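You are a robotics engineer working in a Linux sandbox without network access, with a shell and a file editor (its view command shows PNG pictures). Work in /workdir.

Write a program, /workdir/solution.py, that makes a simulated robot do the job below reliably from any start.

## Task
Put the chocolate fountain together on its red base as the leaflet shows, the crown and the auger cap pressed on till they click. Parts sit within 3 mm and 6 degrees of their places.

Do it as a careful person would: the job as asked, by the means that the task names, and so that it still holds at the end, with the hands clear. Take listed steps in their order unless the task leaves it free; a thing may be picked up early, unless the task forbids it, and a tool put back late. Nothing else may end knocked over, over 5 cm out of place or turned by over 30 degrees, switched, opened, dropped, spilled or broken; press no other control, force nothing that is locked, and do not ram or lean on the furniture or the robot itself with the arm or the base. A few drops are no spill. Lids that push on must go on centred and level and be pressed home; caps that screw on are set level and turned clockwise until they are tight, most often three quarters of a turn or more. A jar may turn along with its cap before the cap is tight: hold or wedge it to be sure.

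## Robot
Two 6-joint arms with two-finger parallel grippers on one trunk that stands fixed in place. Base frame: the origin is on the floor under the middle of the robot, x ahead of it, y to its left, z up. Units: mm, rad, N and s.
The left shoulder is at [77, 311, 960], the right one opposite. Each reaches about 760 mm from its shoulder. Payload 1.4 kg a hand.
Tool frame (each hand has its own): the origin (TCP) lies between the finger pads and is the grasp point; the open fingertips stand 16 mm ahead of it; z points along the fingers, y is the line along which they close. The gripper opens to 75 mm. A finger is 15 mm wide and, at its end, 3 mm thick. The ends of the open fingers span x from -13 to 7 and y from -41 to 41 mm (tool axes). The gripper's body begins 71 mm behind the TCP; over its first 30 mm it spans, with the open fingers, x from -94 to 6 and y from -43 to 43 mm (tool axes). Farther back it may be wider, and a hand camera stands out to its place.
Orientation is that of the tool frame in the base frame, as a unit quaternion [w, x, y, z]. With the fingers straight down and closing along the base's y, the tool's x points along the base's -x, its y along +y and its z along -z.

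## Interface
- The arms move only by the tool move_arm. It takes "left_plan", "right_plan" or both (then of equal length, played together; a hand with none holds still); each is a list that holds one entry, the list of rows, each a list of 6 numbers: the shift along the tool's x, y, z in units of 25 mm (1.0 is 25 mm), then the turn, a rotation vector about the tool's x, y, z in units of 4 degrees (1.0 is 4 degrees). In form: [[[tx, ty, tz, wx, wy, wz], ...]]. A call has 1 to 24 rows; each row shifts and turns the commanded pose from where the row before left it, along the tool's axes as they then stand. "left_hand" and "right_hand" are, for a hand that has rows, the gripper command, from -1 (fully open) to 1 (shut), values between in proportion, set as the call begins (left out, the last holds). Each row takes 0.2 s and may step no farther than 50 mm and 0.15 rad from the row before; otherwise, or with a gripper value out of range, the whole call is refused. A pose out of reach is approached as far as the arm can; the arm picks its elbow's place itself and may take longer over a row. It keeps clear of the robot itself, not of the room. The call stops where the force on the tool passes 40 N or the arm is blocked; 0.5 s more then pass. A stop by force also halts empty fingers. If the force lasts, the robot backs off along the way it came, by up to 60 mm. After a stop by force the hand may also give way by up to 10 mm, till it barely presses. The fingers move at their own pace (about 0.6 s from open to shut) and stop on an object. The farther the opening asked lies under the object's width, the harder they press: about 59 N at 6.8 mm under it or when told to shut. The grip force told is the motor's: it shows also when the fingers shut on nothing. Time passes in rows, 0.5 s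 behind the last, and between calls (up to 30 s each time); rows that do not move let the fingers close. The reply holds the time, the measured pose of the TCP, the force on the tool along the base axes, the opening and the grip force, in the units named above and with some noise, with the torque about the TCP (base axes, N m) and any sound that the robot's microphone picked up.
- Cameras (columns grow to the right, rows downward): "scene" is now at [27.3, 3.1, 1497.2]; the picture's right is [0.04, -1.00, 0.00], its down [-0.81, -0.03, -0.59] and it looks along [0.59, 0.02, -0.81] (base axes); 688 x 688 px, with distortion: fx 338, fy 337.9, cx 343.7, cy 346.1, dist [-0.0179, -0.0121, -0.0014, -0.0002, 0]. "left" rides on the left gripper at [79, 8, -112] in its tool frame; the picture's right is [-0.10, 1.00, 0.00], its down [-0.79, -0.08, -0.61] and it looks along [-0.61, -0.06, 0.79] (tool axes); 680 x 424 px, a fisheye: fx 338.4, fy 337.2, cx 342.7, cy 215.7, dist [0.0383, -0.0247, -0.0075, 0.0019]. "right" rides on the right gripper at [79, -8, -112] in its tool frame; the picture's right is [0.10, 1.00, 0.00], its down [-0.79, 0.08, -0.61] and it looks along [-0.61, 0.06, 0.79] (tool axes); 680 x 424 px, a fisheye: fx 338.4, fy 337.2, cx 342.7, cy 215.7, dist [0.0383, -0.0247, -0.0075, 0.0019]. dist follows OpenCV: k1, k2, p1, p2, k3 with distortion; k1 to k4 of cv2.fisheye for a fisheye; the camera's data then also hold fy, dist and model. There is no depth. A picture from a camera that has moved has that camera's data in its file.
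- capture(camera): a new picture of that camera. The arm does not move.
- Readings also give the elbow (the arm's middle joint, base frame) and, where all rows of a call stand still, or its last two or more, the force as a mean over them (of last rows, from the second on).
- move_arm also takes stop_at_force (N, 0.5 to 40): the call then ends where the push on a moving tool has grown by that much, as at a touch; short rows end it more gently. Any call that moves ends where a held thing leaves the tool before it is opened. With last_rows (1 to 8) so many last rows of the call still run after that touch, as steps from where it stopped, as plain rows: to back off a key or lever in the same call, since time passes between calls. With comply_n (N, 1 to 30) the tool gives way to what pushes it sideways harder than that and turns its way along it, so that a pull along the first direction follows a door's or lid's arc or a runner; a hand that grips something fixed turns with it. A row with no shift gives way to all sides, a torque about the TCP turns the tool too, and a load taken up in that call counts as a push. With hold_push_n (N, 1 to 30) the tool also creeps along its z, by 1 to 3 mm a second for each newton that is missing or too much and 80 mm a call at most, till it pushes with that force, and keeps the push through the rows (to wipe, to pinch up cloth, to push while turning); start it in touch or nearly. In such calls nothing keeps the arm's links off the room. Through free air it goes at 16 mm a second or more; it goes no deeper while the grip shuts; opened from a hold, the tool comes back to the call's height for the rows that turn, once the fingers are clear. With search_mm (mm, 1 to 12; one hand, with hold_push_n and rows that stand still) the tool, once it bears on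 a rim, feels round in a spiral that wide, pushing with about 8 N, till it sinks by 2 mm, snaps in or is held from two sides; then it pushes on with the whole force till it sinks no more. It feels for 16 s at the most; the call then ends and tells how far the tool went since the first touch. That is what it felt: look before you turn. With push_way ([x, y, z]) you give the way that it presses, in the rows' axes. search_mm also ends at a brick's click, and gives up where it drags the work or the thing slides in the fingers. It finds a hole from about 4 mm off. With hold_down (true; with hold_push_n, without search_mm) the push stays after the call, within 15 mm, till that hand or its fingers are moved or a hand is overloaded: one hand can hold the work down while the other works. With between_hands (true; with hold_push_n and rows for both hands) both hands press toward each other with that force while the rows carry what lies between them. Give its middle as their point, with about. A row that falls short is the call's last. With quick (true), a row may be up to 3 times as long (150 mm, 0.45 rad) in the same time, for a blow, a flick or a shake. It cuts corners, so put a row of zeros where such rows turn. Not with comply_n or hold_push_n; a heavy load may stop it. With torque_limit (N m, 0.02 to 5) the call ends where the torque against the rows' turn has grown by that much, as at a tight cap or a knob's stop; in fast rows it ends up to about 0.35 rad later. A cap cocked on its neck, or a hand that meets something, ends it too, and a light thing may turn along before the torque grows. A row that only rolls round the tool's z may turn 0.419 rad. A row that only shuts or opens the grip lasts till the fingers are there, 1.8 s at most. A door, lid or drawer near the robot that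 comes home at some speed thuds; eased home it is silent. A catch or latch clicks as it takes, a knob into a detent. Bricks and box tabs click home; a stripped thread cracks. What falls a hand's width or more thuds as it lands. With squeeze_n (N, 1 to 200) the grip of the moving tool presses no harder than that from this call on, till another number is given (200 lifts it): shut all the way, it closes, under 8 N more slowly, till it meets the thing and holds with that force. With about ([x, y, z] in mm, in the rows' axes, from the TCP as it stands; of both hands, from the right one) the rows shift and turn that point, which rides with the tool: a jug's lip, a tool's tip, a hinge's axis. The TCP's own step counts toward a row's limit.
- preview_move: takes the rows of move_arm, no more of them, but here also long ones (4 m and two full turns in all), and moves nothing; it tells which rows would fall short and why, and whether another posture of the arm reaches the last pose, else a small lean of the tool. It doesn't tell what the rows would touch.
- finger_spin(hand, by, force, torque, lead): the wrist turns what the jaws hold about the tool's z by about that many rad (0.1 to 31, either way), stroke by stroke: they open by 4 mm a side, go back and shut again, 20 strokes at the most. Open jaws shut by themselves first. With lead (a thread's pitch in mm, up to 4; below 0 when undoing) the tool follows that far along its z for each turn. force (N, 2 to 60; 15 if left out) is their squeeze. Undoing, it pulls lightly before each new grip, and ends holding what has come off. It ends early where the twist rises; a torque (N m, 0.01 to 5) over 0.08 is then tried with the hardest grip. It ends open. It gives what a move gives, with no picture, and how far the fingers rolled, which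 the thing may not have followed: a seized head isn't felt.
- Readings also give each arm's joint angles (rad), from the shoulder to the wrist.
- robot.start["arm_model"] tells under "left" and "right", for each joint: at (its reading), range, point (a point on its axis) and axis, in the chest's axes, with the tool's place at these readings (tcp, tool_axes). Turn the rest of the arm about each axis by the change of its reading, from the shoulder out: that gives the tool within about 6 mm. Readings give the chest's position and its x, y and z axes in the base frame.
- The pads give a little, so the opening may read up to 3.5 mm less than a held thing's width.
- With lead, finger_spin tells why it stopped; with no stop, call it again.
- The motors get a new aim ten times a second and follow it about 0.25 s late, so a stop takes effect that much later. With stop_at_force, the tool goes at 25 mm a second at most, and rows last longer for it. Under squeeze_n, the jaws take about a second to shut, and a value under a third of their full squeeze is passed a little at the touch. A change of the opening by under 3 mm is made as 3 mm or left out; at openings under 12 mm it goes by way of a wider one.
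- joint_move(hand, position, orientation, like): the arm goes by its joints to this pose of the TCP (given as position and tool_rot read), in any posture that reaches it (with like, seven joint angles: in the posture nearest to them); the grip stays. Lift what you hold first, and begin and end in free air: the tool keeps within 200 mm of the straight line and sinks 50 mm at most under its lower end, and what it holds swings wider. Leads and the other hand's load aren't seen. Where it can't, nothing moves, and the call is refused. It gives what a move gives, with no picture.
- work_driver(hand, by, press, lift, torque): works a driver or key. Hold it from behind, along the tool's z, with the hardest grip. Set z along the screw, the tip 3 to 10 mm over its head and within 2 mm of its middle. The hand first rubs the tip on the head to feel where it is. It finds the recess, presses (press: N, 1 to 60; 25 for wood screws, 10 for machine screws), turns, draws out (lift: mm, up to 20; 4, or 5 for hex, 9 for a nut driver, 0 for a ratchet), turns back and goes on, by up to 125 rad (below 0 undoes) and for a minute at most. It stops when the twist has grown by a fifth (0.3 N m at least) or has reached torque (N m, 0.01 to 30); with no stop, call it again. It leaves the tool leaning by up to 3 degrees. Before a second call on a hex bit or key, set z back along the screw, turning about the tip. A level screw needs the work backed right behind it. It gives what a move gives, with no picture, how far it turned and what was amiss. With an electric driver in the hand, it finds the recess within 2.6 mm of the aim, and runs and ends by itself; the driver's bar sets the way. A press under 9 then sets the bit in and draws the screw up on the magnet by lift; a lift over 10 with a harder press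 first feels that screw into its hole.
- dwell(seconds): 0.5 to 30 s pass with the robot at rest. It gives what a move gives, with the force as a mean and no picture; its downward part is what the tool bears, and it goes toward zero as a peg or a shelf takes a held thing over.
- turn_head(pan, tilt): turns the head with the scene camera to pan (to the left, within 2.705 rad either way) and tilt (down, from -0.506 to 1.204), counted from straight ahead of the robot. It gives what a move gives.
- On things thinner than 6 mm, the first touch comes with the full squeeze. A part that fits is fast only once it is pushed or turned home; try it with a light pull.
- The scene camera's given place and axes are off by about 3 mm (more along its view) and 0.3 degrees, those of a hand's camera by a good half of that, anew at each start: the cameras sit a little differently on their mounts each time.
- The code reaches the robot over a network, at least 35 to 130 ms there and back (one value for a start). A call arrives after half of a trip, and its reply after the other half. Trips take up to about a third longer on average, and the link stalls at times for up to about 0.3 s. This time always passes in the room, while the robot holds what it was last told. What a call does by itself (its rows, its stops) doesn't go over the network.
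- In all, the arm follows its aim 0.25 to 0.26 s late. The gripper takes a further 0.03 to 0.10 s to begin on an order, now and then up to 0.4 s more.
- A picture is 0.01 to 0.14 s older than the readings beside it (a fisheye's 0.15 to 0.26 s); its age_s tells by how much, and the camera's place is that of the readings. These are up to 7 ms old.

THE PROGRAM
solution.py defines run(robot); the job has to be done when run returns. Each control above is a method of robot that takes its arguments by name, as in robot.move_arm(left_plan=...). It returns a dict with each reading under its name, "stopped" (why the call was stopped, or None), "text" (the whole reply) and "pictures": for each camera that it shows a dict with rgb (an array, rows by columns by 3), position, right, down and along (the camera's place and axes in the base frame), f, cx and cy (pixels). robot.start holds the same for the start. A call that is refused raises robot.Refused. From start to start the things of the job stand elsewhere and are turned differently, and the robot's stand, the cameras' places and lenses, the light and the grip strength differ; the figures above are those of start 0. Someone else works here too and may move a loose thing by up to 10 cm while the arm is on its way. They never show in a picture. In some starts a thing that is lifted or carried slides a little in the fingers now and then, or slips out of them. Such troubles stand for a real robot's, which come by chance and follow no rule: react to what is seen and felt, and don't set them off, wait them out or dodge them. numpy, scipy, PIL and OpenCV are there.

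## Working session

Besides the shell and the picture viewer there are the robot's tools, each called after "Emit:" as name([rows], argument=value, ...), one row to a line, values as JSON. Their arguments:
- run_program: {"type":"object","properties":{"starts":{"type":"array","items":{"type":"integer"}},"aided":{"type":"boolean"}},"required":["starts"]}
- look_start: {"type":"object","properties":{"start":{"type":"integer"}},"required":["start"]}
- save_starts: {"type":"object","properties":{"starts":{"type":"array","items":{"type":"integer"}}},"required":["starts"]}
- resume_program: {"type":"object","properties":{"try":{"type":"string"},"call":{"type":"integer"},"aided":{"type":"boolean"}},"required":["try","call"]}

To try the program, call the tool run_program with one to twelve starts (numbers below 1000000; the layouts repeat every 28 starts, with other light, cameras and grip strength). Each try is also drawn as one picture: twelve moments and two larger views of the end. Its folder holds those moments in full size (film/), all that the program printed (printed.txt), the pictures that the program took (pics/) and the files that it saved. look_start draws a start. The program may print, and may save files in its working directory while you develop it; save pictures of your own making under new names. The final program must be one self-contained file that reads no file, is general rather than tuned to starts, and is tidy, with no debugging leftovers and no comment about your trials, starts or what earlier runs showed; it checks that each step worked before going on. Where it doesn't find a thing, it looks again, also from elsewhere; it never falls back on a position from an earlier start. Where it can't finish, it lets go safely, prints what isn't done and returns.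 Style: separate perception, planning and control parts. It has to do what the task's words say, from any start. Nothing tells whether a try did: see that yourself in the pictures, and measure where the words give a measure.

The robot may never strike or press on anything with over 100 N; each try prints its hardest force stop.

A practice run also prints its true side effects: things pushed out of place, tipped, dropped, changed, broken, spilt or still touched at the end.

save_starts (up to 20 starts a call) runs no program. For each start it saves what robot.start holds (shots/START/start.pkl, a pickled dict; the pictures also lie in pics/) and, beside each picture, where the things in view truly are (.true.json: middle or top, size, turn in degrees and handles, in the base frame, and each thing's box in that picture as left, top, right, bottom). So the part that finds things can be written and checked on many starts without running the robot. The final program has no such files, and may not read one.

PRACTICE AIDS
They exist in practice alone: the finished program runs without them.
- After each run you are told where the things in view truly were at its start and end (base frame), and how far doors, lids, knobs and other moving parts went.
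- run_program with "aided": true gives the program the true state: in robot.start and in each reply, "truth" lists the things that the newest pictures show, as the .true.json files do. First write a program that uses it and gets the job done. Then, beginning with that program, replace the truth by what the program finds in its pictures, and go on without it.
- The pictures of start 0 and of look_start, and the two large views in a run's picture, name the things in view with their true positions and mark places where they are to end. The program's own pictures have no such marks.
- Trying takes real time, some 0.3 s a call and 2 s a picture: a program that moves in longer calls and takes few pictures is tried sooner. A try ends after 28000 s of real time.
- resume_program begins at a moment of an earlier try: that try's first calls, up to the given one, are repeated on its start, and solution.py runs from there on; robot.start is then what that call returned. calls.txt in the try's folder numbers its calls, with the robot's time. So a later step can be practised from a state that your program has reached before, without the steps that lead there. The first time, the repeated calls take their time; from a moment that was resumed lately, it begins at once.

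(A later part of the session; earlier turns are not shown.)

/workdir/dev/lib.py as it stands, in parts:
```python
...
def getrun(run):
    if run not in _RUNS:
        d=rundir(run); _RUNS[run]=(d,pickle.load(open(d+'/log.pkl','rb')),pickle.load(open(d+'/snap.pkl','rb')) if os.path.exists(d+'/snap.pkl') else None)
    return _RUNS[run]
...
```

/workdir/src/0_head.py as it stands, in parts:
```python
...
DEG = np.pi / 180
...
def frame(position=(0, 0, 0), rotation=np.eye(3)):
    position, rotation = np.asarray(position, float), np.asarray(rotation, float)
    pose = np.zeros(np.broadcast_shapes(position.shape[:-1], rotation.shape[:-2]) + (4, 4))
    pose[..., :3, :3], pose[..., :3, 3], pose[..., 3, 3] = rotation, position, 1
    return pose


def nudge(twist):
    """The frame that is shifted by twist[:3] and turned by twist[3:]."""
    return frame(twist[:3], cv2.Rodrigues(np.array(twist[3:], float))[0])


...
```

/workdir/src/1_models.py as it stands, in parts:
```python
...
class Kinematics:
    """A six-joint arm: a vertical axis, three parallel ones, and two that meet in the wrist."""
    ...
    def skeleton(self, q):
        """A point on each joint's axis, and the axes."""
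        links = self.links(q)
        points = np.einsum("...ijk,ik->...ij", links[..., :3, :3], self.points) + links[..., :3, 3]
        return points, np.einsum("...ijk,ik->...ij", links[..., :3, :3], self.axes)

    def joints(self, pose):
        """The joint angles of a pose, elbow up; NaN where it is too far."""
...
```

```bash
cd /workdir && sed -n '/PICK/,$p' runs/011_start0/trace.txt | grep -v travel | cut -c1-170 | head -125
```

```text
[27] PICK basin [558.2 257.3 729.9] left tilt 45 yaw -30 -> -60 cost 0.8
[30]    see le bsn:65
[37]    see le bsn:66
[43]    see le bsn:60
[49]  grip left 0 gap 43.6 at [554.1 257.9 756.3] lead [1.3 0.7 4.5]
[53]    see le bsn:63
[53] MOUNT basin
[59] h=113.9 off 1.6,1.3 ln -0.7,-1.0 lead 0.0,0.0,0.0 F 1,-1,-1 held 14.5,-0.3,22.3,45.0 | le bsn:59 bas:74 | ri bsn:74 bas:93
[62] h=89.0 off -0.2,-0.7 ln -0.2,-0.4 lead 0.0,0.0,0.0 F 1,0,-2 held 14.4,-0.3,22.3,45.0 | le bsn:57 bas:77 | ri !bsn:45 bas:88
[65] h=78.2 off 0.7,-1.1 ln -0.1,-0.4 lead 0.0,0.0,0.0 F 0,-0,-2 held 14.4,-0.3,22.3,45.0 | le bsn:59 bas:80 | ri bsn:57 bas:81
[68] h=74.8 off 0.4,-0.7 ln -0.1,-0.4 lead 0.3,0.4,-0.7 F -0,-0,-2 held 14.5,-0.4,22.3,45.0 | le bsn:57 bas:75 | ri bsn:55 bas:82
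[71] h=71.2 off -0.3,-0.3 ln -0.1,-0.4 lead 1.2,0.6,0.2 F -3,-0,-1 held 14.5,-0.3,22.3,45.0 | le bsn:58 bas:74 | ri bsn:58 bas:79
[74] h=68.5 off 0.9,-1.2 ln -0.4,0.0 lead 1.1,1.5,-1.2 F -5,2,-1 held 14.4,-0.3,22.3,45.0 | le bsn:59 bas:66 | ri !bsn:45 bas:80
[77] h=66.2 off 0.4,-1.3 ln -0.5,0.1 lead 0.8,2.8,-1.9 F 1,-2,-1 held 14.4,-0.3,22.3,45.0 | le bsn:60 !bas:38 | ri bsn:62 bas:60
[77]  threaded
[80] h=63.9 off 0.7,-0.8 ln -0.7,0.5 lead 1.2,3.3,-4.3 F -4,0,-0 held 14.4,-0.3,22.4,45.0 | le bsn:58 bas:56 | ri bsn:62 bas:72
[83] h=59.5 off 0.9,-0.8 ln -0.5,0.4 lead 1.1,4.2,-4.9 F -3,-0,-0 held 14.4,-0.3,22.3,45.0 | le bsn:61 bas:59 | ri !bsn:45 bas:79
[86] h=59.1 off 1.0,-1.0 ln -0.5,0.4 lead 0.6,4.6,-9.6 F 0,-1,0 held 14.4,-0.3,22.3,45.1 | le bsn:63 !bas:45 | ri !bsn:45 bas:86
[86]  sunk False
[89] h=59.6 off 0.5,-0.9 ln -0.4,0.4 lead 0.4,5.2,-1.2 F 1,-2,-2 held 14.5,-0.3,22.3,45.1 | le bsn:60 !bas:42 | ri bsn:57 bas:85
[90]  grip left 61.6 gap 61.6 at [578.6  66.9 815.8] lead [ 0.4  5.2 -1.2]
[92]    see le bsn:62 bas:54
[93]    see ri bsn:67 bas:78
[93] STACK base [581.   62.6 729.9] | bsn [-0.3  0.2 59. ] 0.2
[93] PICK auger [598.7 -77.3 740.1] left tilt 55 yaw -36 -> -48 cost 0.3
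[98]    see le aug:89
[105]    see le aug:91
[111]    see le aug:102
[117]  grip left 0 gap 8.8 at [595.9 -76.3 883.3] lead [ 1.4 -0.8  6.3]
[121]    see le aug:105
[121] MOUNT auger
[127] h=117.5 off -1.7,1.6 ln 0.5,-1.0 lead 0.0,0.0,0.0 F 1,-1,1 held 117.4,0.2,83.7,55.6 | le aug:106 | ri aug:91 bas:74
[130] h=95.6 off 0.1,-1.2 ln -0.3,0.2 lead 0.0,0.0,0.0 F 5,-1,1 held 117.3,0.2,83.8,55.4 | le aug:112 | ri aug:95 bas:76
[133] h=91.8 off -0.2,-0.1 ln -0.1,0.1 lead 0.0,0.0,0.0 F 0,-0,1 held 117.3,0.1,83.8,55.5 | le aug:105 | ri aug:85 bas:73
[136] h=87.6 off -0.2,0.1 ln -0.2,0.1 lead 0.7,-0.2,-0.0 F 1,-1,-1 held 117.3,0.1,83.8,55.4 | le aug:109 | ri aug:100 bas:83
[139] h=85.7 off 0.1,0.1 ln -0.3,0.3 lead 1.5,-0.5,-0.6 F -0,-0,0 held 117.3,0.1,83.8,55.3 | le aug:110 | ri aug:87 bas:75
[142] h=79.5 off 0.3,-0.2 ln -0.4,0.4 lead 2.1,-0.1,-0.7 F -0,-1,2 held 117.2,0.1,83.9,55.3 | le aug:106 | ri aug:92 bas:70
[142]  threaded
[145] h=74.5 off 0.1,0.0 ln -0.3,0.4 lead 2.5,-1.0,-1.2 F 0,-0,1 held 117.1,0.1,84.0,55.3 | le aug:107 | ri aug:86 bas:77
[148] h=72.4 off 0.2,-1.0 ln -0.2,0.6 lead 3.0,-0.1,-4.3 F 4,-1,2 held 117.1,0.1,84.0,55.3 | le aug:104 | ri aug:88 bas:72
[151] h=72.1 off 0.8,-1.4 ln -0.4,0.7 lead 3.6,1.5,-8.9 F 2,-0,3 held 117.1,0.1,84.0,55.2 | le aug:101 | ri aug:91 bas:72
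[151]  sunk False
[154] h=72.5 off -0.2,-0.7 ln -0.2,0.6 lead 4.0,1.1,-0.8 F -1,1,-1 held 117.1,0.1,84.0,55.2 | le aug:104 | ri aug:93 bas:74
[155]  grip left 28 gap 27.7 at [578.8  65.7 946.5] lead [ 4.   1.1 -0.8]
[157]    see le aug:94
[158]    see ri aug:93 bas:81
[158] STACK base [581.1  62.6 729.9] | bsn [-0.5  0.2 58.6] 0.2 | aug [-0.3 -0.3 72.7] 0.3
[158] PICK tower [477.6 -78.1 730.2] left tilt 58 yaw -42 -> -36 cost 0.3
[163]    see le tow:80
[170]    see le tow:83
[176]    see le tow:84/s12
[182]  grip left 0 gap 33.9 at [477.6 -78.6 807.6] lead [2.9 0.3 3.1]
[186]    see le tow:73
[186] MOUNT tower
[192] h=253.4 off -4.1,0.7 ln -0.4,1.2 (g -0.3,0.5 -0.0,0.1) off -4.6,0.5 ln -0.9,1.2 lead 0.0,0.0,0.0 F -0,0,-1 held 66.8,0.1,39.7,58.3 | le tow:81 | ri bsn:72 aug:86
[195] h=232.5 off 1.1,1.5 ln -0.3,0.5 (g -0.2,0.5 -0.1,0.1) off -0.0,2.8 ln -0.8,0.6 lead 0.0,0.0,0.0 F 1,-1,-1 held 66.7,0.1,39.8,58.3 | le tow:82 | ri bsn:70 aug:86 tow
[198] h=208.2 off 1.2,0.2 ln -0.3,-0.0 (g -0.2,0.5 -0.1,0.1) off 0.6,1.6 ln -0.6,0.1 lead 0.0,0.0,0.0 F 2,0,-0 held 66.7,0.1,40.0,58.2 | le tow:84 | ri bsn:73 aug:76 tow:
[201] h=200.2 off 0.2,-0.5 ln -0.2,-0.1 (g -0.2,0.5 -0.1,0.1) off -0.2,0.6 ln -0.5,0.1 lead 0.0,0.0,0.0 F 1,-0,-1 held 66.7,0.1,40.0,58.1 | le tow:87 | ri bsn:71 aug:81 t
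[204] h=196.2 off 0.2,-0.3 ln -0.4,-0.1 (g -0.2,0.5 -0.1,0.1) off -0.3,0.8 ln -0.7,0.1 lead -0.0,-0.9,-0.7 F 5,-1,0 held 66.7,0.1,40.0,58.1 | le tow:91 | ri bsn:71 aug:78
[207] h=189.8 off -0.6,-0.0 ln -0.4,-0.1 (g -0.2,0.4 -0.0,0.1) off -1.1,0.8 ln -0.6,0.0 lead 1.0,-0.7,-0.9 F 0,-0,-1 held 66.7,0.1,40.1,58.1 | le tow:88 | ri bsn:69 tow:7
[207]  threaded
[210] h=166.2 off 0.5,-1.0 ln 0.1,-0.1 (g -0.2,0.4 -0.0,0.1) off 0.5,0.1 ln -0.2,0.2 lead 0.0,0.0,0.0 F 2,0,-1 held 66.6,0.1,40.1,58.1 | le tow:88 | ri bsn:69 tow:67 aug:
[213] h=141.8 off 0.7,-1.2 ln 0.1,-0.1 (g -0.2,0.4 -0.0,0.1) off 0.9,-0.1 ln -0.1,0.2 lead 0.0,0.0,0.0 F 1,0,0 held 66.6,0.1,40.1,58.1 | le tow:91 | ri bsn:75 tow:78 aug:
[216] h=116.9 off 0.8,-1.5 ln 0.1,-0.1 (g -0.2,0.4 -0.0,0.1) off 1.2,-0.4 ln -0.2,0.3 lead 0.0,0.0,0.0 F 5,-2,0 held 66.5,0.1,40.1,58.2 | le tow:90 bsn:83 | ri bsn:70 tow
[219] h=94.1 off -0.9,-1.2 ln 0.3,-0.1 (g -0.2,0.4 -0.0,0.1) off -0.3,-0.9 ln -0.0,0.3 lead 0.0,0.0,0.0 F 1,-0,-0 held 66.6,0.1,40.0,58.2 | le tow:86 bsn:77 | ri bsn:73 t
[222] h=90.5 off 0.4,-1.5 ln 0.2,-0.1 (g -0.2,0.4 -0.0,0.1) off 1.0,-0.9 ln -0.1,0.3 lead -0.2,0.7,-0.4 F 1,-1,-0 held 66.6,0.1,40.0,58.2 | le tow:84 bsn:75 | ri bsn:74 t
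[225] h=88.5 off -0.9,-1.3 ln 0.3,-0.1 (g -0.2,0.4 -0.0,0.1) off -0.3,-1.1 ln -0.0,0.3 lead 0.8,1.3,-0.0 F 1,0,-1 held 66.6,0.1,39.9,58.2 | le bsn:75 tow:82 | ri bsn:70 t
[228] h=88.2 off -1.0,-1.3 ln 0.4,-0.1 (g -0.2,0.4 -0.0,0.1) off -0.4,-1.2 ln -0.0,0.3 lead 1.9,1.6,-0.6 F 1,-1,-0 held 66.6,0.1,39.9,58.3 | le bsn:70 tow:83 | ri bsn:72 
[231] h=87.8 off -0.6,0.2 ln 0.3,-0.1 (g -0.2,0.4 -0.0,0.1) off -0.5,0.2 ln -0.1,0.3 lead 2.7,1.0,-0.9 F 0,0,-0 held 66.6,0.1,39.9,58.3 | le bsn:71 tow:84 | ri bsn:71 tow
[234] h=82.8 off -0.1,-0.1 ln 0.4,-0.1 (g -0.2,0.4 -0.0,0.1) off 0.2,0.1 ln 0.0,0.3 lead 2.8,1.3,-0.3 F -0,-1,-0 held 66.6,0.1,39.8,58.3 | le bsn:79 tow:83 | ri bsn:69 to
[234]  threaded
[237] h=75.2 off 0.3,-0.2 ln 0.3,-0.1 (g -0.2,0.4 -0.0,0.1) off 0.6,0.1 ln 0.0,0.2 lead 2.6,1.4,-1.5 F 0,0,-0 held 66.6,0.1,39.8,58.3 | le bsn:72 tow:83 | ri bsn:72 tow:7
[240] h=72.7 off 1.4,-0.4 ln -0.1,-0.1 (g -0.2,0.4 -0.0,0.1) off 1.7,0.1 ln -0.4,0.1 lead 1.8,1.3,-4.1 F -3,2,2 held 66.7,0.1,39.8,58.3 | le bsn:75 tow:84 | ri bsn:72 tow
[243] h=72.7 off 3.1,-1.2 ln -0.9,0.2 (g -0.2,0.4 -0.0,0.1) off 3.4,-0.0 ln -1.2,0.1 lead 0.4,2.8,-9.7 F 1,-0,2 held 66.7,0.1,39.7,58.3 | le bsn:70 tow:82 | ri bsn:70 tow
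[243]  sunk False
[246] h=73.3 off 0.2,-0.4 ln 0.3,-0.1 (g -0.2,0.4 -0.0,0.1) off 0.4,-0.2 ln -0.1,0.1 lead 0.4,3.2,-1.7 F 1,-0,-2 held 66.8,0.1,39.6,58.3 | le bsn:77 tow:79 | ri bsn:76 to
[247]  grip left 53 gap 52.8 at [581.3  62.4 879.9] lead [ 0.4  3.2 -1.7]
[249]    see le tow:84 bsn:77 aug:78
[250]    see ri bsn:78 tow:80 aug:101
[250] STACK base [581.1  62.6 729.9] | bsn [-0.4  0.4 58.6] 0.3 | aug [-0.2  0.3 72.9] 0.2 | tow [-1.1  1.  73.3] 0.3
[250] PICK large tier [376.  245.2 729.9] right tilt 54 yaw 60 -> 36 cost 0.5
[255]    see ri lar:85
[262]    see ri lar:76
[268]    see ri lar:62
[274]  grip right 0 gap 41.8 at [372.1 241.2 762.8] lead [1.3 3.4 2.3]
[278]    see ri lar:74
[278] MOUNT large tier
[284] h=253.0 off -4.2,-2.0 ln 0.2,-0.6 (g -1.1,1.0 0.0,-0.0) lead 0.0,0.0,0.0 F -2,-2,-2 held 23.9,0.1,22.4,54.8 | ri lar:77 tow:75 | le tow:84 lar:82
[287] h=230.0 off 0.8,0.7 ln 0.2,-0.6 (g -1.0,1.0 -0.1,-0.1) lead 0.0,0.0,0.0 F 6,4,1 held 24.1,0.2,22.7,54.9 | ri lar:64 tow:97 | le tow:86 lar:94
[290] h=199.2 off -0.4,-0.0 ln 0.8,-0.3 (g -0.9,0.9 -0.1,-0.1) lead 0.0,0.0,0.0 F 6,4,1 held 24.2,0.2,22.7,54.9 | ri lar:71 tow:92 | le lar:83 tow:81
[293] h=193.1 off 0.3,-0.3 ln 0.7,-0.3 (g -0.9,0.9 -0.1,-0.1) lead 0.4,0.1,1.4 F 2,2,0 held 24.2,0.2,22.7,55.0 | ri lar:72 tow:92 | le lar:71 tow:76
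[296] h=188.6 off 0.3,-0.7 ln 0.4,-0.0 (g -0.9,0.9 -0.0,-0.1) lead 0.9,0.3,-0.0 F -0,1,-1 held 24.2,0.2,22.6,55.0 | ri lar:76 tow:93/s8 | le lar:79 tow:78
[296]  threaded
[299] h=180.4 off 1.2,-0.2 ln -0.2,-0.3 (g -0.8,1.0 0.0,-0.2) lead 0.5,0.1,-6.0 F 0,0,-0 held 24.2,0.2,22.5,54.9 | ri lar:73 tow:86 | le lar:67 tow:75
[302] h=167.6 off 0.7,-0.2 ln -0.4,-0.4 (g -0.8,1.0 0.0,-0.1) lead 1.0,0.2,-6.9 F -4,-3,-1 held 24.2,0.2,22.6,54.9 | ri lar:71 tow:73 | le lar:82 tow:81
[302]  sunk False
[305] h=166.4 off -0.6,-0.7 ln 0.0,-0.2 (g -0.9,1.0 -0.0,-0.1) lead 2.2,0.9,0.5 F 0,0,0 held 24.2,0.2,22.7,55.0 | ri lar:71 tow:74 | le lar:75 tow:84
[306]  grip right 60.5 gap 60.5 at [577.5  60.2 931.4] lead [2.2 0.9 0.5]
[308]    see le !lar:17 !tow:45
[309]    see ri !lar:8 tow:92
[309] STACK base [581.1  62.6 729.9] | bsn [-0.4  0.7 58.4] 0.1 | aug [-0.2  0.4 73. ] 0.2 | tow [-0.9  1.  73.3] 0.1 | lar [  0.3   0.7 168.7] 0.9
[309] PICK spacer [335.9 -14.8 729.9] left tilt 48 yaw -72 -> -48 cost 0.5
[314]    see le spa:98 spa:100
[321]    see le spa:92 spa:97
[327]    see le spa:81
[333]  grip left 0 gap 41.8 at [332.9  -9.3 747.3] lead [ 4.3 -1.5  3. ]
[337]    see le spa:78
[337] MOUNT spacer
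[343] h=253.5 off 1.3,-0.0 ln -1.3,0.7 (g -0.9,1.0 -0.1,-0.0) lead 0.0,0.0,0.0 F -2,1,-1 held 9.3,-0.2,15.4,47.3 | le spa:87 tow:60 | ri !tow:45 spa:98 spa:84
[346] h=230.1 off 0.2,0.7 ln 0.1,-0.1 (g -0.9,1.0 -0.1,-0.1) lead 0.0,0.0,0.0 F 2,-1,1 held 9.2,-0.2,15.5,47.3 | le spa:87 !tow:45 | ri !tow:44 spa:97 spa:81
[349] h=210.8 off -0.8,0.4 ln 0.3,-0.2 (g -0.9,1.0 -0.1,-0.1) lead 0.0,0.0,0.0 F 1,0,0 held 9.2,-0.2,15.5,47.3 | le spa:81 !tow:31 | ri !tow:36 spa:97 spa:84
[352] h=208.4 off 0.3,-0.3 ln 0.0,0.0 (g -0.9,1.0 -0.1,-0.0) lead 0.1,0.2,-1.9 F 0,0,0 held 9.2,-0.2,15.6,47.3 | le spa:74 | ri !tow:37 spa:98 spa:82
[355] h=204.9 off 0.1,-0.2 ln 0.3,-0.1 (g -0.9,1.0 -0.1,-0.1) lead 0.0,0.2,-1.3 F -0,-0,1 held 9.2,-0.2,15.6,47.3 | le spa:83 !tow:24 | ri !tow:30 spa:95 spa:98
[358] h=198.2 off -0.0,-0.3 ln 0.3,-0.1 (g -0.9,1.0 -0.1,-0.1) lead 0.6,0.5,0.3 F 1,-1,0 held 9.2,-0.2,15.6,47.3 | le spa:82 !tow:24 | ri !tow:28 spa:95 spa:86
[358]  threaded
[361] h=186.9 off -0.3,-0.4 ln 0.2,-0.1 (g -0.9,1.0 -0.1,-0.1) lead 1.4,1.1,-2.4 F 0,0,0 held 9.2,-0.2,15.5,47.3 | le !tow:36 spa:80 | ri !tow:31 spa:97 spa:95
[364] h=172.9 off -0.2,-1.0 ln 0.1,-0.2 (g -0.9,1.2 -0.1,0.0) lead 1.8,0.5,-2.4 F 3,-0,0 held 9.2,-0.2,15.6,47.3 | le tow:55 | ri !tow:38 spa:97
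[367] h=159.0 off -0.4,-0.7 ln 0.2,-0.3 (g -0.9,1.2 -0.1,0.1) lead 2.5,1.5,-2.9 F 1,-1,2 held 9.2,-0.2,15.5,47.3 | le !tow:41 | ri !tow:36 spa:97
[370] h=144.9 off 0.1,-0.9 ln 0.2,-0.2 (g -0.9,1.2 -0.1,0.1) lead 2.2,1.6,-3.3 F 4,-2,1 held 9.2,-0.2,15.5,47.3 | le !tow:29 spa:89 | ri !tow:38 spa:97 !spa:43
[373] h=134.0 off -0.1,-0.9 ln 0.1,-0.2 (g -0.9,1.2 -0.1,0.1) lead 2.4,1.8,-3.9 F 2,-0,2 held 9.1,-0.2,15.4,47.4 | le !tow:22 spa:57 | ri !tow:34 spa:95 spa:100
[376] h=133.8 off 1.4,-1.9 ln -0.4,0.1 (g -0.9,1.2 -0.1,0.1) lead 1.5,3.3,-8.6 F -0,-0,3 held 9.1,-0.2,15.3,47.4 | le !tow:16 spa:53 | ri !tow:32 spa:95 spa:100
[376]  sunk False
[379] h=134.1 off 0.5,-0.9 ln -0.3,0.0 (g -0.9,1.2 -0.1,0.1) lead 1.2,4.0,-1.1 F 2,-1,-0 held 9.1,-0.2,15.4,47.5 | le !tow:21 spa:61 | ri !tow:32 spa:95 spa:100
[380]  grip left 61.6 gap 61.8 at [573.6  68.5 878.5] lead [ 1.2  4.  -1.1]
[382]    see le !tow:29 spa:98/s9
```

View /workdir/runs/011_start0/film.png

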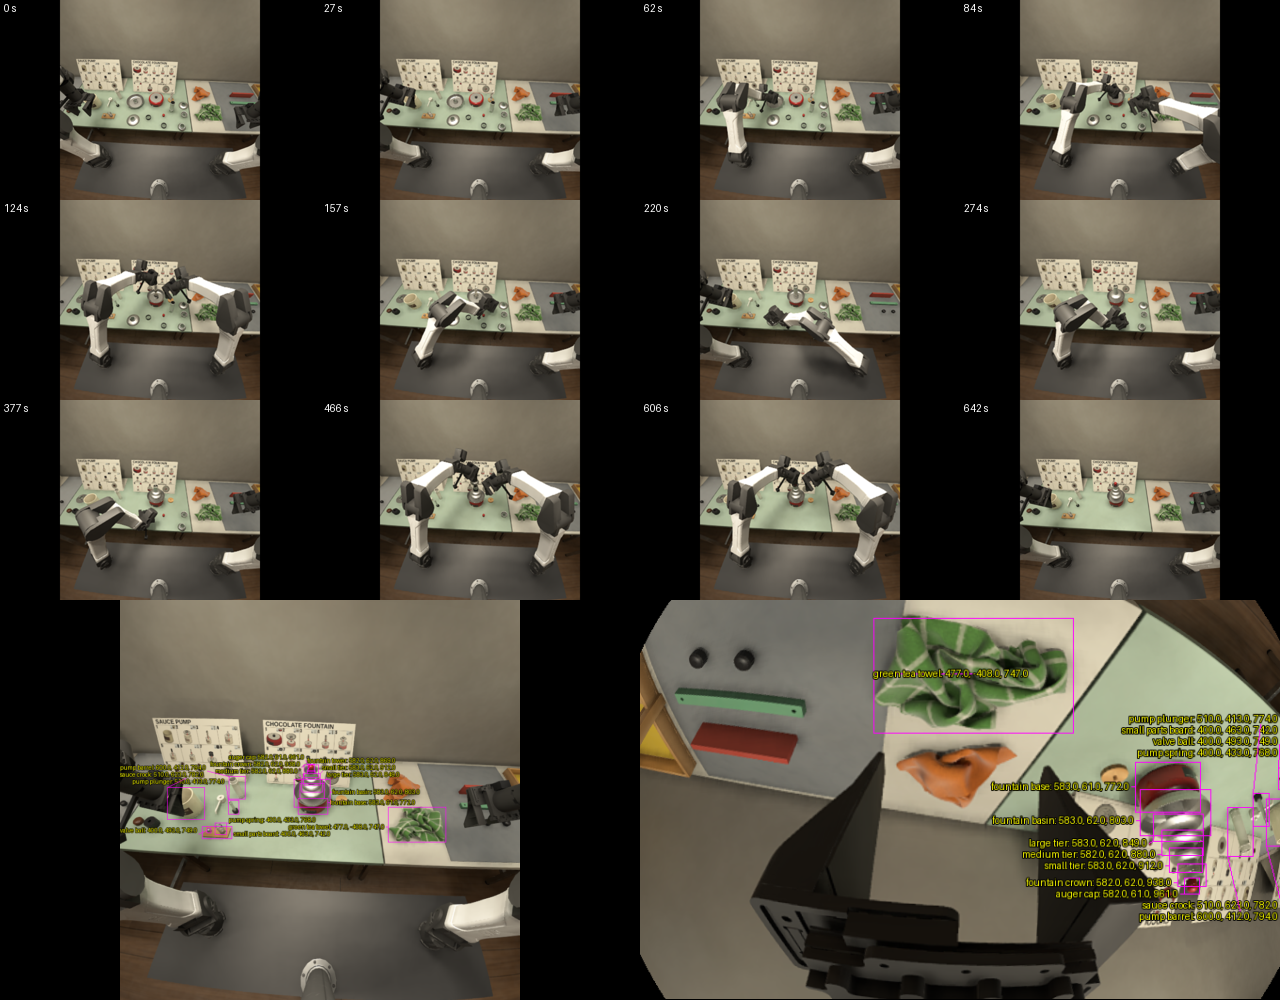

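```bash
cd /workdir && sed -n '/PICK medium/,$p' runs/011_start0/trace.txt | grep -v travel | sed 's/|.*//' | cut -c1-150 | awk '/PICK crown/{f=1} f||/PICK|STACK|REDO|sunk|thread|grip/' | head -130; grep STACK runs/011_start0/trace.txt | tail -1
```

```text
[383] PICK medium tier [ 542.6 -192.   729.9] left tilt 50 yaw -48 -> -48 cost 0.3
[407]  grip left 0 gap 40.9 at [ 537.3 -187.   760.6] lead [2.7 0.4 9.5]
[435]  threaded
[450]  sunk False
[454]  grip left 60.5 gap 60.7 at [573.3  71.  902.9] lead [ 0.6  2.7 -1.7]
[457] STACK base [581.2  62.6 729.9] 
[457] PICK spacer [402.8 118.3 730.1] left tilt 48 yaw 6 -> -48 cost 0.6
[481]  grip left 0 gap 42.2 at [397.  118.5 748.5] lead [2.1 0.5 1.2]
[512]  threaded
[524]  sunk False
[528]  grip left 61.6 gap 61.2 at [574.3  67.6 914.5] lead [ 3.6  1.3 -2.9]
[531] STACK base [581.1  62.6 729.9] 
[531] PICK small tier [ 332.  -160.4  730. ] left tilt 50 yaw -138 -> -48 cost 0.9
[555]  grip left 0 gap 41.4 at [ 337.4 -157.7  765.8] lead [-2.1  2.8 -7.4]
[586]  threaded
[592]  sunk False
[596]  grip left 60.5 gap 60.5 at [577.   67.2 934.1] lead [ 0.6 -0.  -1. ]
[599] STACK base [581.2  62.5 729.9] 
[599] PICK crown [ 439.  -186.3  730. ] left tilt 50 yaw -54 -> -48 cost 0.3
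[604]    see le cro:64
[611]    see le !cro:42
[611] NOT SEEN
[617]    see le cro:59
[623]  grip left 0 gap 54.3 at [ 436.  -182.1  761.7] lead [-0.8 -0.2  1. ]
[627]    see le cro:67
[627] MOUNT crown
[633] h=248.4 off -3.2,1.3 ln -0.3,0.7 (g -0.7,1.2 0.5,-0.3) lead 0.0,0.0,0.0 F 3,-1,0 held 21.9,-0.1,23.3,49.8 
[636] h=233.0 off 0.5,-0.4 ln -0.8,0.9 (g -0.7,1.2 0.4,-0.3) lead 0.0,0.0,0.0 F -4,1,-2 held 21.9,-0.1,23.3,49.8 
[639] h=210.8 off 0.9,0.9 ln 0.3,-0.0 (g -0.7,1.2 0.4,-0.3) lead 0.0,0.0,0.0 F -0,0,1 held 22.0,-0.1,23.2,49.9 
[642] h=205.3 off 0.5,0.6 ln 0.4,-0.1 (g -0.7,1.2 0.4,-0.2) lead -0.5,-0.6,0.9 F 1,-1,2 held 22.0,-0.0,23.1,49.9 
[645] h=205.4 off 0.1,-0.1 ln 0.4,-0.2 (g -0.7,1.2 0.4,-0.2) lead -0.5,-0.6,0.4 F 1,1,-0 held 22.1,-0.1,23.1,49.9 
[648] h=199.5 off -0.6,0.1 ln 0.5,-0.2 (g -0.7,1.2 0.4,-0.2) lead 0.3,-0.7,0.7 F 1,-1,0 held 22.1,-0.1,23.1,49.9 
[648]  threaded
[651] h=197.6 off 0.4,-0.5 ln 0.2,-0.0 (g -0.7,1.3 0.4,-0.2) lead 0.1,-0.2,-2.3 F 0,-0,0 held 22.1,-0.1,23.0,49.9 
[654] h=197.3 off 2.4,-1.6 ln -0.6,0.4 (g -0.7,1.3 0.4,-0.2) lead -1.3,0.7,-7.7 F 2,-1,2 held 22.1,-0.1,23.0,49.9 
[657] h=196.7 off 1.1,-1.7 ln -0.9,0.7 (g -0.7,1.3 0.4,-0.2) lead -2.2,1.2,-12.6 F -2,1,2 held 22.1,-0.1,22.9,49.9 
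[660] h=196.7 off 1.1,-1.6 ln -0.8,0.7 (g -0.7,1.2 0.4,-0.2) lead -2.6,2.1,-17.5 F -0,0,3 held 22.2,-0.1,22.8,49.9 
[663] h=196.8 off 1.0,-1.2 ln -0.7,0.7 (g -0.7,1.3 0.4,-0.2) lead -3.2,1.9,-22.4 F 2,-1,4 held 22.2,-0.1,22.8,50.0 
[666] h=196.6 off 1.0,-1.4 ln -0.5,0.5 (g -0.7,1.3 0.4,-0.2) lead -3.0,4.3,-26.9 F -4,1,4 held 22.2,-0.1,22.7,50.1 
[669] h=196.1 off 2.2,-2.3 ln -0.9,0.7 (g -0.7,1.2 0.4,-0.2) lead -4.7,6.0,-31.7 F -5,2,4 held 22.2,-0.1,22.7,50.1 
[672] h=196.0 off 2.0,-2.1 ln -0.8,0.7 (g -0.7,1.2 0.4,-0.2) lead -6.0,7.2,-37.2 F -1,1,4 held 22.3,-0.1,22.6,50.2 
[675] h=195.7 off 1.6,-1.8 ln -0.7,0.5 (g -0.7,1.2 0.4,-0.2) lead -7.1,8.5,-42.7 F -0,-0,6 held 22.3,-0.1,22.6,50.3 
[676]    !! move_arm None ['heard: snap']
[678] h=194.8 off 0.9,-1.7 ln -0.4,0.4 (g -0.7,1.2 0.4,-0.2) lead -7.6,9.6,-46.5 F -1,1,6 held 22.2,-0.1,22.6,50.5 
[681] h=194.8 off 1.2,-1.8 ln -0.7,0.7 (g -0.7,1.2 0.4,-0.2) lead -8.1,10.5,-51.4 F 0,1,7 held 22.1,-0.1,22.5,50.5 
[684] h=194.1 off 0.2,-2.3 ln -0.9,0.9 (g -0.7,1.2 0.4,-0.2) lead -7.4,12.1,-56.1 F -5,3,8 held 22.1,-0.1,22.5,50.6 
[687] h=194.9 off 1.8,-1.1 ln -0.7,0.7 (g -0.7,1.2 0.4,-0.2) lead -8.4,12.2,-61.6 F 1,-0,10 held 22.1,-0.1,22.3,50.7 
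[687]  sunk False
[696] h=198.0 off -2.6,2.5 ln 0.8,-0.5 (g -0.7,1.2 0.4,-0.2) lead 0.4,1.9,-0.1 F 3,-2,1 held 22.2,-0.1,22.4,50.3 
[697]  grip left 74 gap 74.4 at [576.4  67.6 958.7] lead [ 0.4  1.9 -0.1]
[699]    see le cro:67
[700]    see ri cro:58 !tow:9
[700] STACK base [581.2  62.6 729.9] 
[700] PICK cap [426.5 -11.2 730. ] left tilt 48 yaw -42 -> -48 cost 0.2
[705]    see le cap:93
[712]    see le cap:100
[718]    see le cap:90
[724]  grip left 0 gap 20.7 at [422.9  -7.6 751. ] lead [0.5 0.5 3. ]
[728]    see le cap:94
[728] MOUNT cap
[734] h=254.3 off 0.5,0.9 ln -1.2,0.8 (g -0.3,0.3 -0.0,0.1) lead 0.0,0.0,0.0 F -3,1,-1 held 12.8,-0.3,17.9,47.4 
[737] h=240.2 off 0.6,0.7 ln 0.1,0.4 (g -0.3,0.3 -0.0,0.1) lead 0.0,0.0,0.0 F 1,0,0 held 12.7,-0.3,18.0,47.4 
[740] h=232.3 off -0.6,0.1 ln 0.5,0.4 (g -0.3,0.3 -0.0,0.1) lead 0.8,-0.3,3.6 F -5,1,-1 held 12.7,-0.3,18.0,47.3 
[743] h=226.6 off -0.3,-0.7 ln 0.5,0.4 (g -0.4,0.3 -0.1,0.1) lead 1.3,0.2,1.5 F 2,-2,1 held 12.7,-0.3,17.9,47.4 
[746] h=223.9 off -0.9,-0.5 ln 0.8,0.3 (g -0.4,0.3 -0.1,0.1) lead 2.5,-0.0,2.9 F -1,0,-0 held 12.8,-0.3,17.8,47.6 
[746]  threaded
[749] h=220.7 off 2.5,-0.1 ln -0.0,0.0 (g -0.4,0.3 -0.1,0.1) lead 0.8,0.4,0.8 F 5,-1,2 held 12.9,-0.3,17.8,47.6 
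[752] h=220.0 off 2.6,-0.3 ln -0.9,0.1 (g -0.4,0.3 -0.1,0.1) lead -0.4,0.9,-4.0 F 2,0,3 held 12.9,-0.3,17.7,47.7 
[755] h=219.6 off 2.2,-1.1 ln -1.2,0.2 (g -0.4,0.3 -0.1,0.1) lead -1.4,1.6,-8.6 F 3,-1,4 held 12.9,-0.2,17.7,47.7 
[758] h=219.7 off 1.2,-0.9 ln -1.2,0.2 (g -0.4,0.3 -0.1,0.1) lead -1.2,2.1,-13.5 F -2,1,2 held 12.9,-0.2,17.6,47.7 
[761] h=219.8 off 1.1,-0.6 ln -0.7,-0.0 (g -0.4,0.3 -0.1,0.1) lead -1.5,2.5,-18.4 F -6,2,1 held 13.0,-0.2,17.6,47.8 
[764] h=219.8 off 1.7,-1.0 ln -0.9,0.1 (g -0.4,0.3 -0.1,0.1) lead -3.2,2.1,-23.2 F -6,3,2 held 13.0,-0.2,17.6,47.8 
[767] h=219.7 off 3.0,-2.1 ln -1.4,0.5 (g -0.4,0.3 -0.1,0.1) lead -5.4,2.9,-28.6 F 2,0,5 held 13.0,-0.2,17.6,47.8 
[770] h=219.3 off 1.5,-1.4 ln -1.0,0.2 (g -0.4,0.3 -0.1,0.1) lead -5.5,4.0,-32.9 F -4,2,5 held 13.0,-0.2,17.6,47.8 
[773] h=219.1 off 1.2,-0.1 ln -0.8,0.2 (g -0.4,0.3 -0.1,0.1) lead -6.3,4.1,-37.7 F -4,2,4 held 13.0,-0.2,17.5,47.8 
[776] h=219.1 off 3.3,-0.5 ln -1.3,0.3 (g -0.4,0.3 -0.1,0.1) lead -8.4,5.3,-43.0 F -0,-0,6 held 13.0,-0.2,17.5,47.8 
[779] h=218.2 off 1.8,-0.1 ln -1.0,0.1 (g -0.4,0.3 -0.1,0.1) lead -9.2,5.3,-47.5 F -4,1,5 held 13.0,-0.2,17.5,47.8 
[782] h=217.8 off 1.8,-0.4 ln -0.9,0.1 (g -0.4,0.3 -0.0,0.1) lead -10.0,5.9,-52.2 F -2,2,6 held 13.0,-0.2,17.5,47.8 
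[783]    !! move_arm None ['heard: snap']
[785] h=216.3 off 0.6,-0.5 ln -0.7,0.1 (g -0.4,0.3 -0.0,0.1) lead -10.1,6.0,-56.3 F -2,2,8 held 13.0,-0.2,17.5,47.8 
[788] h=215.8 off 0.3,-1.3 ln -0.9,0.4 (g -0.4,0.3 -0.0,0.1) lead -9.5,6.9,-61.6 F 3,0,10 held 13.0,-0.2,17.5,47.8 
[788]  sunk False
[797] h=219.4 off -3.2,1.9 ln 1.2,-0.5 (g -0.4,0.3 -0.1,0.0) lead -4.1,2.1,-0.6 F -0,-0,-3 held 13.0,-0.2,17.6,47.7 
[798]  grip left 39.2 gap 39.6 at [567.6  71.2 967.6] lead [-4.1  2.1 -0.6]
[800]    see le !cap:7
[801]    see ri !cap:14 !aug:0
[801] STACK base [581.2  62.5 729.9] 
[801] STACK base [581.2  62.5 729.9] | bsn [ 0.2  0.7 57.9] 1.3 | aug [-0.4  0.3 73. ] 0.1 | tow [-0.8  1.3 73.1] 0.5 | lar [ -0.4   0.7 169.4] 1.1 | spa [ -0.5   0.5 133.4] 0.5 | med [ -1.4   0.6 137.7] 0.3 | spa [ -2.8   1.  163.8] 0.2 | sml [ -0.   -0.  168.5] 0.7 | cro [ -1.    1.9 196.7] 0.6 | cap [-12.    5.8 216.1] 3.2
```

```bash
cd /workdir/dev; export OMP_NUM_THREADS=1 OPENBLAS_NUM_THREADS=1; cat > t_stiff.py <<'E'
from lib import *
d,L,S=getrun(sys.argv[1]); side=sys.argv[2]; K=Kinematics(L[0][2]['arm_model'][side],L[0][2]['chest position'])
def rd(r): w=r[side+'_tool_rot']; return frame(r[side+'_position'],Rotation.from_quat(list(w[1:])+list(w[:1])).as_matrix())
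for rng in sys.argv[3:]:
    a,b=map(int,rng.split('-')); C=None; X=[];T=[];Z=[]
    for n in range(a,b):
        nm,kw,r=L[n]
        if nm!='move_arm' or side+'_plan' not in kw: continue
        if C is None: C=rd(r); continue
        for row in kw[side+'_plan'][0]: C=C@nudge(np.multiply(row,[25]*3+[4*DEG]*3))
        R=rd(r); q=K.joints(R); P,A=K.skeleton(q); J=np.vstack([np.cross(A,(R[:3,3]-P)/1000).T,A.T])
        tau=J.T@np.r_[r[side+'_force'],r[side+'_ft_torque']]; lead=K.joints(C)-q
        X.append(lead);T.append(tau);Z.append(J[2]); print(n,np.degrees(lead).round(1),tau.round(2),r[side+'_force'],r[side+'_ft_torque'])
    X,T=np.array(X),np.array(T)
    print('k',[round(np.polyfit(X[:,j],T[:,j],1)[0],1) for j in range(6)],'Jz',Z[-1],'q',q)
E
python3 t_stiff.py 011 left 644-697 740-798
```

```text
649 [ 0.1  0.1  0.4 -0.2  0.2  0. ] [-0.19 -0.24 -0.27 -0.13  0.06 -0.02] [0.3, -0.5, 0.5] [0.01, 0.03, 0.0]
652 [0.1 0.4 0.5 0.3 0.2 0.1] [ 0.03 -1.2  -1.27 -0.59  0.01 -0.04] [1.7, -0.8, 2.5] [0.04, 0.14, 0.03]
655 [ 0.   0.6  0.8  0.6 -0.2 -0.1] [ 0.07 -1.19 -0.36  0.14  0.09 -0.05] [-2.0, 1.1, 2.3] [0.07, 0.11, -0.01]
658 [ 0.   1.2  0.3  1.6 -0.3  0.2] [ 0.16 -1.33 -0.83 -0.2   0.02 -0.03] [-0.5, 0.5, 2.6] [0.06, 0.1, 0.02]
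661 [-0.1  1.6  0.2  2.1 -0.4  0.3] [-0.07 -1.93 -1.8  -0.8   0.06 -0.08] [1.5, -1.0, 3.8] [0.02, 0.13, 0.08]
664 [ 0.2  1.8  0.7  2.  -0.5  0.4] [-0.53 -2.41 -0.98 -0.02  0.34 -0.11] [-3.7, 0.7, 4.3] [0.01, 0.03, 0.02]
667 [ 0.2  1.7  1.4  2.1 -0.6  0.4] [-0.35 -2.2  -0.48  0.38  0.33 -0.25] [-4.9, 1.5, 4.1] [0.0, 0.17, 0.08]
670 [ 0.1  2.   1.3  3.  -0.9  0.4] [ 0.25 -2.26 -1.43 -0.39  0.06 -0.05] [-0.8, 0.8, 4.3] [0.05, 0.12, 0.03]
673 [ 0.1  2.2  1.7  3.3 -1.1  0.5] [-0.28 -2.98 -2.15 -0.76  0.25 -0.1 ] [-0.4, -0.4, 5.6] [0.0, 0.12, 0.03]
676 [ 0.1  2.2  2.2  3.1 -1.2  0.6] [ 0.26 -3.15 -1.99 -0.51  0.17 -0.13] [-1.1, 1.0, 6.1] [0.02, 0.24, 0.01]
679 [ 0.1  2.4  2.5  3.2 -1.5  0.8] [ 0.44 -3.6  -2.69 -0.93  0.13 -0.14] [0.5, 0.6, 7.0] [-0.02, 0.28, 0.01]
682 [ 0.2  3.   1.9  4.4 -1.8  1. ] [ 0.28 -4.37 -2.04 -0.24  0.39 -0.16] [-4.7, 2.9, 8.1] [-0.05, 0.19, -0.07]
685 [ 0.1  3.3  2.2  4.7 -2.1  1. ] [ 0.03 -5.16 -4.   -1.52  0.3  -0.16] [0.8, -0.4, 9.8] [-0.03, 0.25, 0.04]
688 [ 0.1  2.9  1.   5.8 -2.3  0.7] [-0.13 -2.67 -1.2  -0.17  0.4  -0.16] [-3.4, 1.4, 4.6] [-0.22, -0.01, -0.03]
689 [ 0.3  2.2  0.8  5.2 -1.7  0.3] [ 0.08 -1.61  0.18  0.64  0.29 -0.15] [-5.8, 2.9, 2.5] [-0.18, -0.08, -0.01]
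690 [ 0.1  1.2  1.5  3.6 -1.3 -0.1] [-0.47 -2.18 -1.22 -0.29  0.27 -0.02] [-1.9, 0.0, 3.9] [0.03, -0.02, -0.01]
691 [ 0.2  0.6  1.   3.3 -0.8 -0.4] [ 0.07 -1.61 -2.07 -1.22  0.02  0.1 ] [3.7, -1.5, 3.0] [-0.04, -0.02, -0.05]
692 [ 0.1  0.   0.6  2.6 -0.5 -0.7] [-0.3   0.38  0.45  0.17  0.13  0.03] [-1.0, 0.0, -1.0] [-0.08, -0.13, -0.06]
693 [ 0.2 -0.3 -0.1  2.4 -0.  -0.8] [-0.06  0.64  0.29 -0.04 -0.06  0.14] [0.6, -0.3, -1.4] [0.02, -0.16, -0.05]
694 [ 0.2 -0.6  0.3  0.9  0.4 -0.9] [-0.29 -0.42 -1.14 -0.82  0.01  0.12] [3.3, -2.0, 0.9] [0.05, -0.02, -0.05]
k [np.float64(1.3), np.float64(-67.4), np.float64(-59.1), np.float64(-1.3), np.float64(-8.1), np.float64(-9.3)] Jz [-0.   -0.55 -0.41 -0.16  0.03  0.  ] q [-0.36  0.56  1.35  0.33 -1.2   0.32]
744 [-0.  -0.1 -0.  -0.1 -0.2  0.2] [-0.08  0.16  0.38  0.28  0.06 -0.06] [-1.2, 0.4, -0.4] [-0.04, 0.0, 0.01]
747 [ 0.  -0.4  0.6 -0.1  0.   0.1] [ 0.69 -1.14 -1.87 -1.2  -0.25  0.12] [4.9, -1.0, 2.5] [0.06, 0.07, 0.01]
750 [-0.  -0.1  0.7  0.5 -0.   0.1] [ 0.67 -1.44 -1.34 -0.61 -0.17  0.06] [1.6, 0.5, 2.8] [0.05, 0.05, 0.02]
753 [0.  0.1 0.9 0.9 0.  0.1] [ 0.29 -2.27 -2.34 -1.17 -0.03  0.02] [3.0, -0.9, 4.5] [0.02, 0.11, 0.02]
756 [ 0.1  0.9 -0.   2.3  0.   0.2] [-0.01 -1.19 -0.35  0.14  0.11 -0.06] [-2.2, 1.0, 2.1] [0.01, 0.04, 0.01]
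759 [0.2 1.2 0.3 2.2 0.4 0.2] [-0.61 -0.62  0.8   0.93  0.31 -0.15] [-5.7, 1.5, 0.8] [-0.01, 0.0, 0.01]
762 [ 0.   1.1  1.1  2.  -0.  -0.1] [ 0.01 -1.35  0.32  0.76  0.18 -0.12] [-5.6, 2.6, 2.1] [-0.02, -0.01, 0.03]
765 [ 0.1  1.4  1.2  2.9 -0.3 -0. ] [ 0.88 -2.52 -2.27 -1.   -0.19  0.03] [2.3, 0.5, 4.9] [0.05, 0.12, 0.06]
768 [ 0.2  1.9  0.9  3.6 -0.4  0.1] [ 0.21 -2.59 -0.99  0.1   0.2  -0.1 ] [-3.7, 2.2, 4.6] [-0.03, 0.08, -0.02]
771 [ 0.1  2.1  1.2  3.7 -0.6  0.1] [ 0.1  -2.24 -0.74  0.18  0.16 -0.04] [-3.8, 2.0, 3.9] [0.03, 0.01, -0.01]
774 [ 0.2  2.2  1.6  4.2 -0.6  0.2] [-0.13 -3.51 -2.56 -0.93  0.22 -0.06] [-0.2, -0.2, 6.5] [0.0, 0.09, 0.02]
777 [ 0.1  2.7  1.4  4.9 -0.7 -0.1] [-0.11 -2.98 -1.34 -0.07  0.25 -0.15] [-3.7, 1.4, 5.3] [-0.02, 0.06, 0.07]
780 [ 0.2  2.9  1.8  5.1 -0.6 -0. ] [ 0.38 -3.45 -2.09 -0.56  0.14 -0.01] [-1.7, 1.6, 6.2] [-0.02, 0.03, -0.03]
783 [ 0.2  3.1  2.   5.2 -0.7 -0.1] [ 0.37 -4.07 -2.36 -0.52  0.17 -0.09] [-2.4, 1.8, 7.5] [0.02, 0.13, 0.03]
786 [ 0.2  3.5  2.2  5.2 -1.  -0.1] [ 0.96 -5.17 -4.44 -1.84 -0.06  0.07] [3.4, 0.3, 10.1] [0.13, 0.27, -0.03]
789 [ 0.1  3.1  0.9  6.5 -1.   0.1] [-0.54 -2.93 -1.58 -0.35  0.42 -0.13] [-2.9, 0.3, 5.0] [-0.14, -0.06, 0.01]
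790 [ 0.1  2.6  0.2  6.6 -0.9 -0.2] [-0.01 -1.8   0.04  0.7   0.25 -0.09] [-5.9, 2.8, 2.8] [-0.07, -0.07, -0.02]
791 [ 0.1  1.3  1.1  5.3 -0.9 -0.4] [-0.54 -1.87 -1.41 -0.65  0.28 -0.02] [-0.4, -0.9, 3.0] [-0.14, -0.18, 0.02]
792 [ 0.1  0.4  1.1  4.7 -0.7 -0.3] [ 0.33 -1.2  -1.65 -1.14 -0.08  0.14] [3.3, -0.9, 2.0] [-0.1, -0.18, -0.01]
793 [ 0.2 -0.3  0.8  4.3 -0.4 -0.4] [-0.28  0.01 -0.38 -0.47  0.06  0.06] [1.2, -1.1, -0.4] [-0.13, -0.22, 0.0]
794 [ 0.1 -0.8  0.3  3.8 -0.3 -0.6] [-0.14  0.66  0.16 -0.27 -0.    0.1 ] [1.0, -0.7, -1.7] [-0.14, -0.27, -0.02]
795 [ 0.2 -1.2  0.9  2.1  0.  -0.9] [-0.3   1.19  0.86  0.17  0.02  0.11] [-0.4, -0.3, -2.7] [-0.08, -0.27, -0.05]
k [np.float64(-89.4), np.float64(-56.0), np.float64(-91.3), np.float64(-1.3), np.float64(-8.5), np.float64(-9.3)] Jz [-0.   -0.55 -0.4  -0.15  0.03  0.  ] q [-0.37  0.58  1.25  0.46 -1.22  0.34]
```

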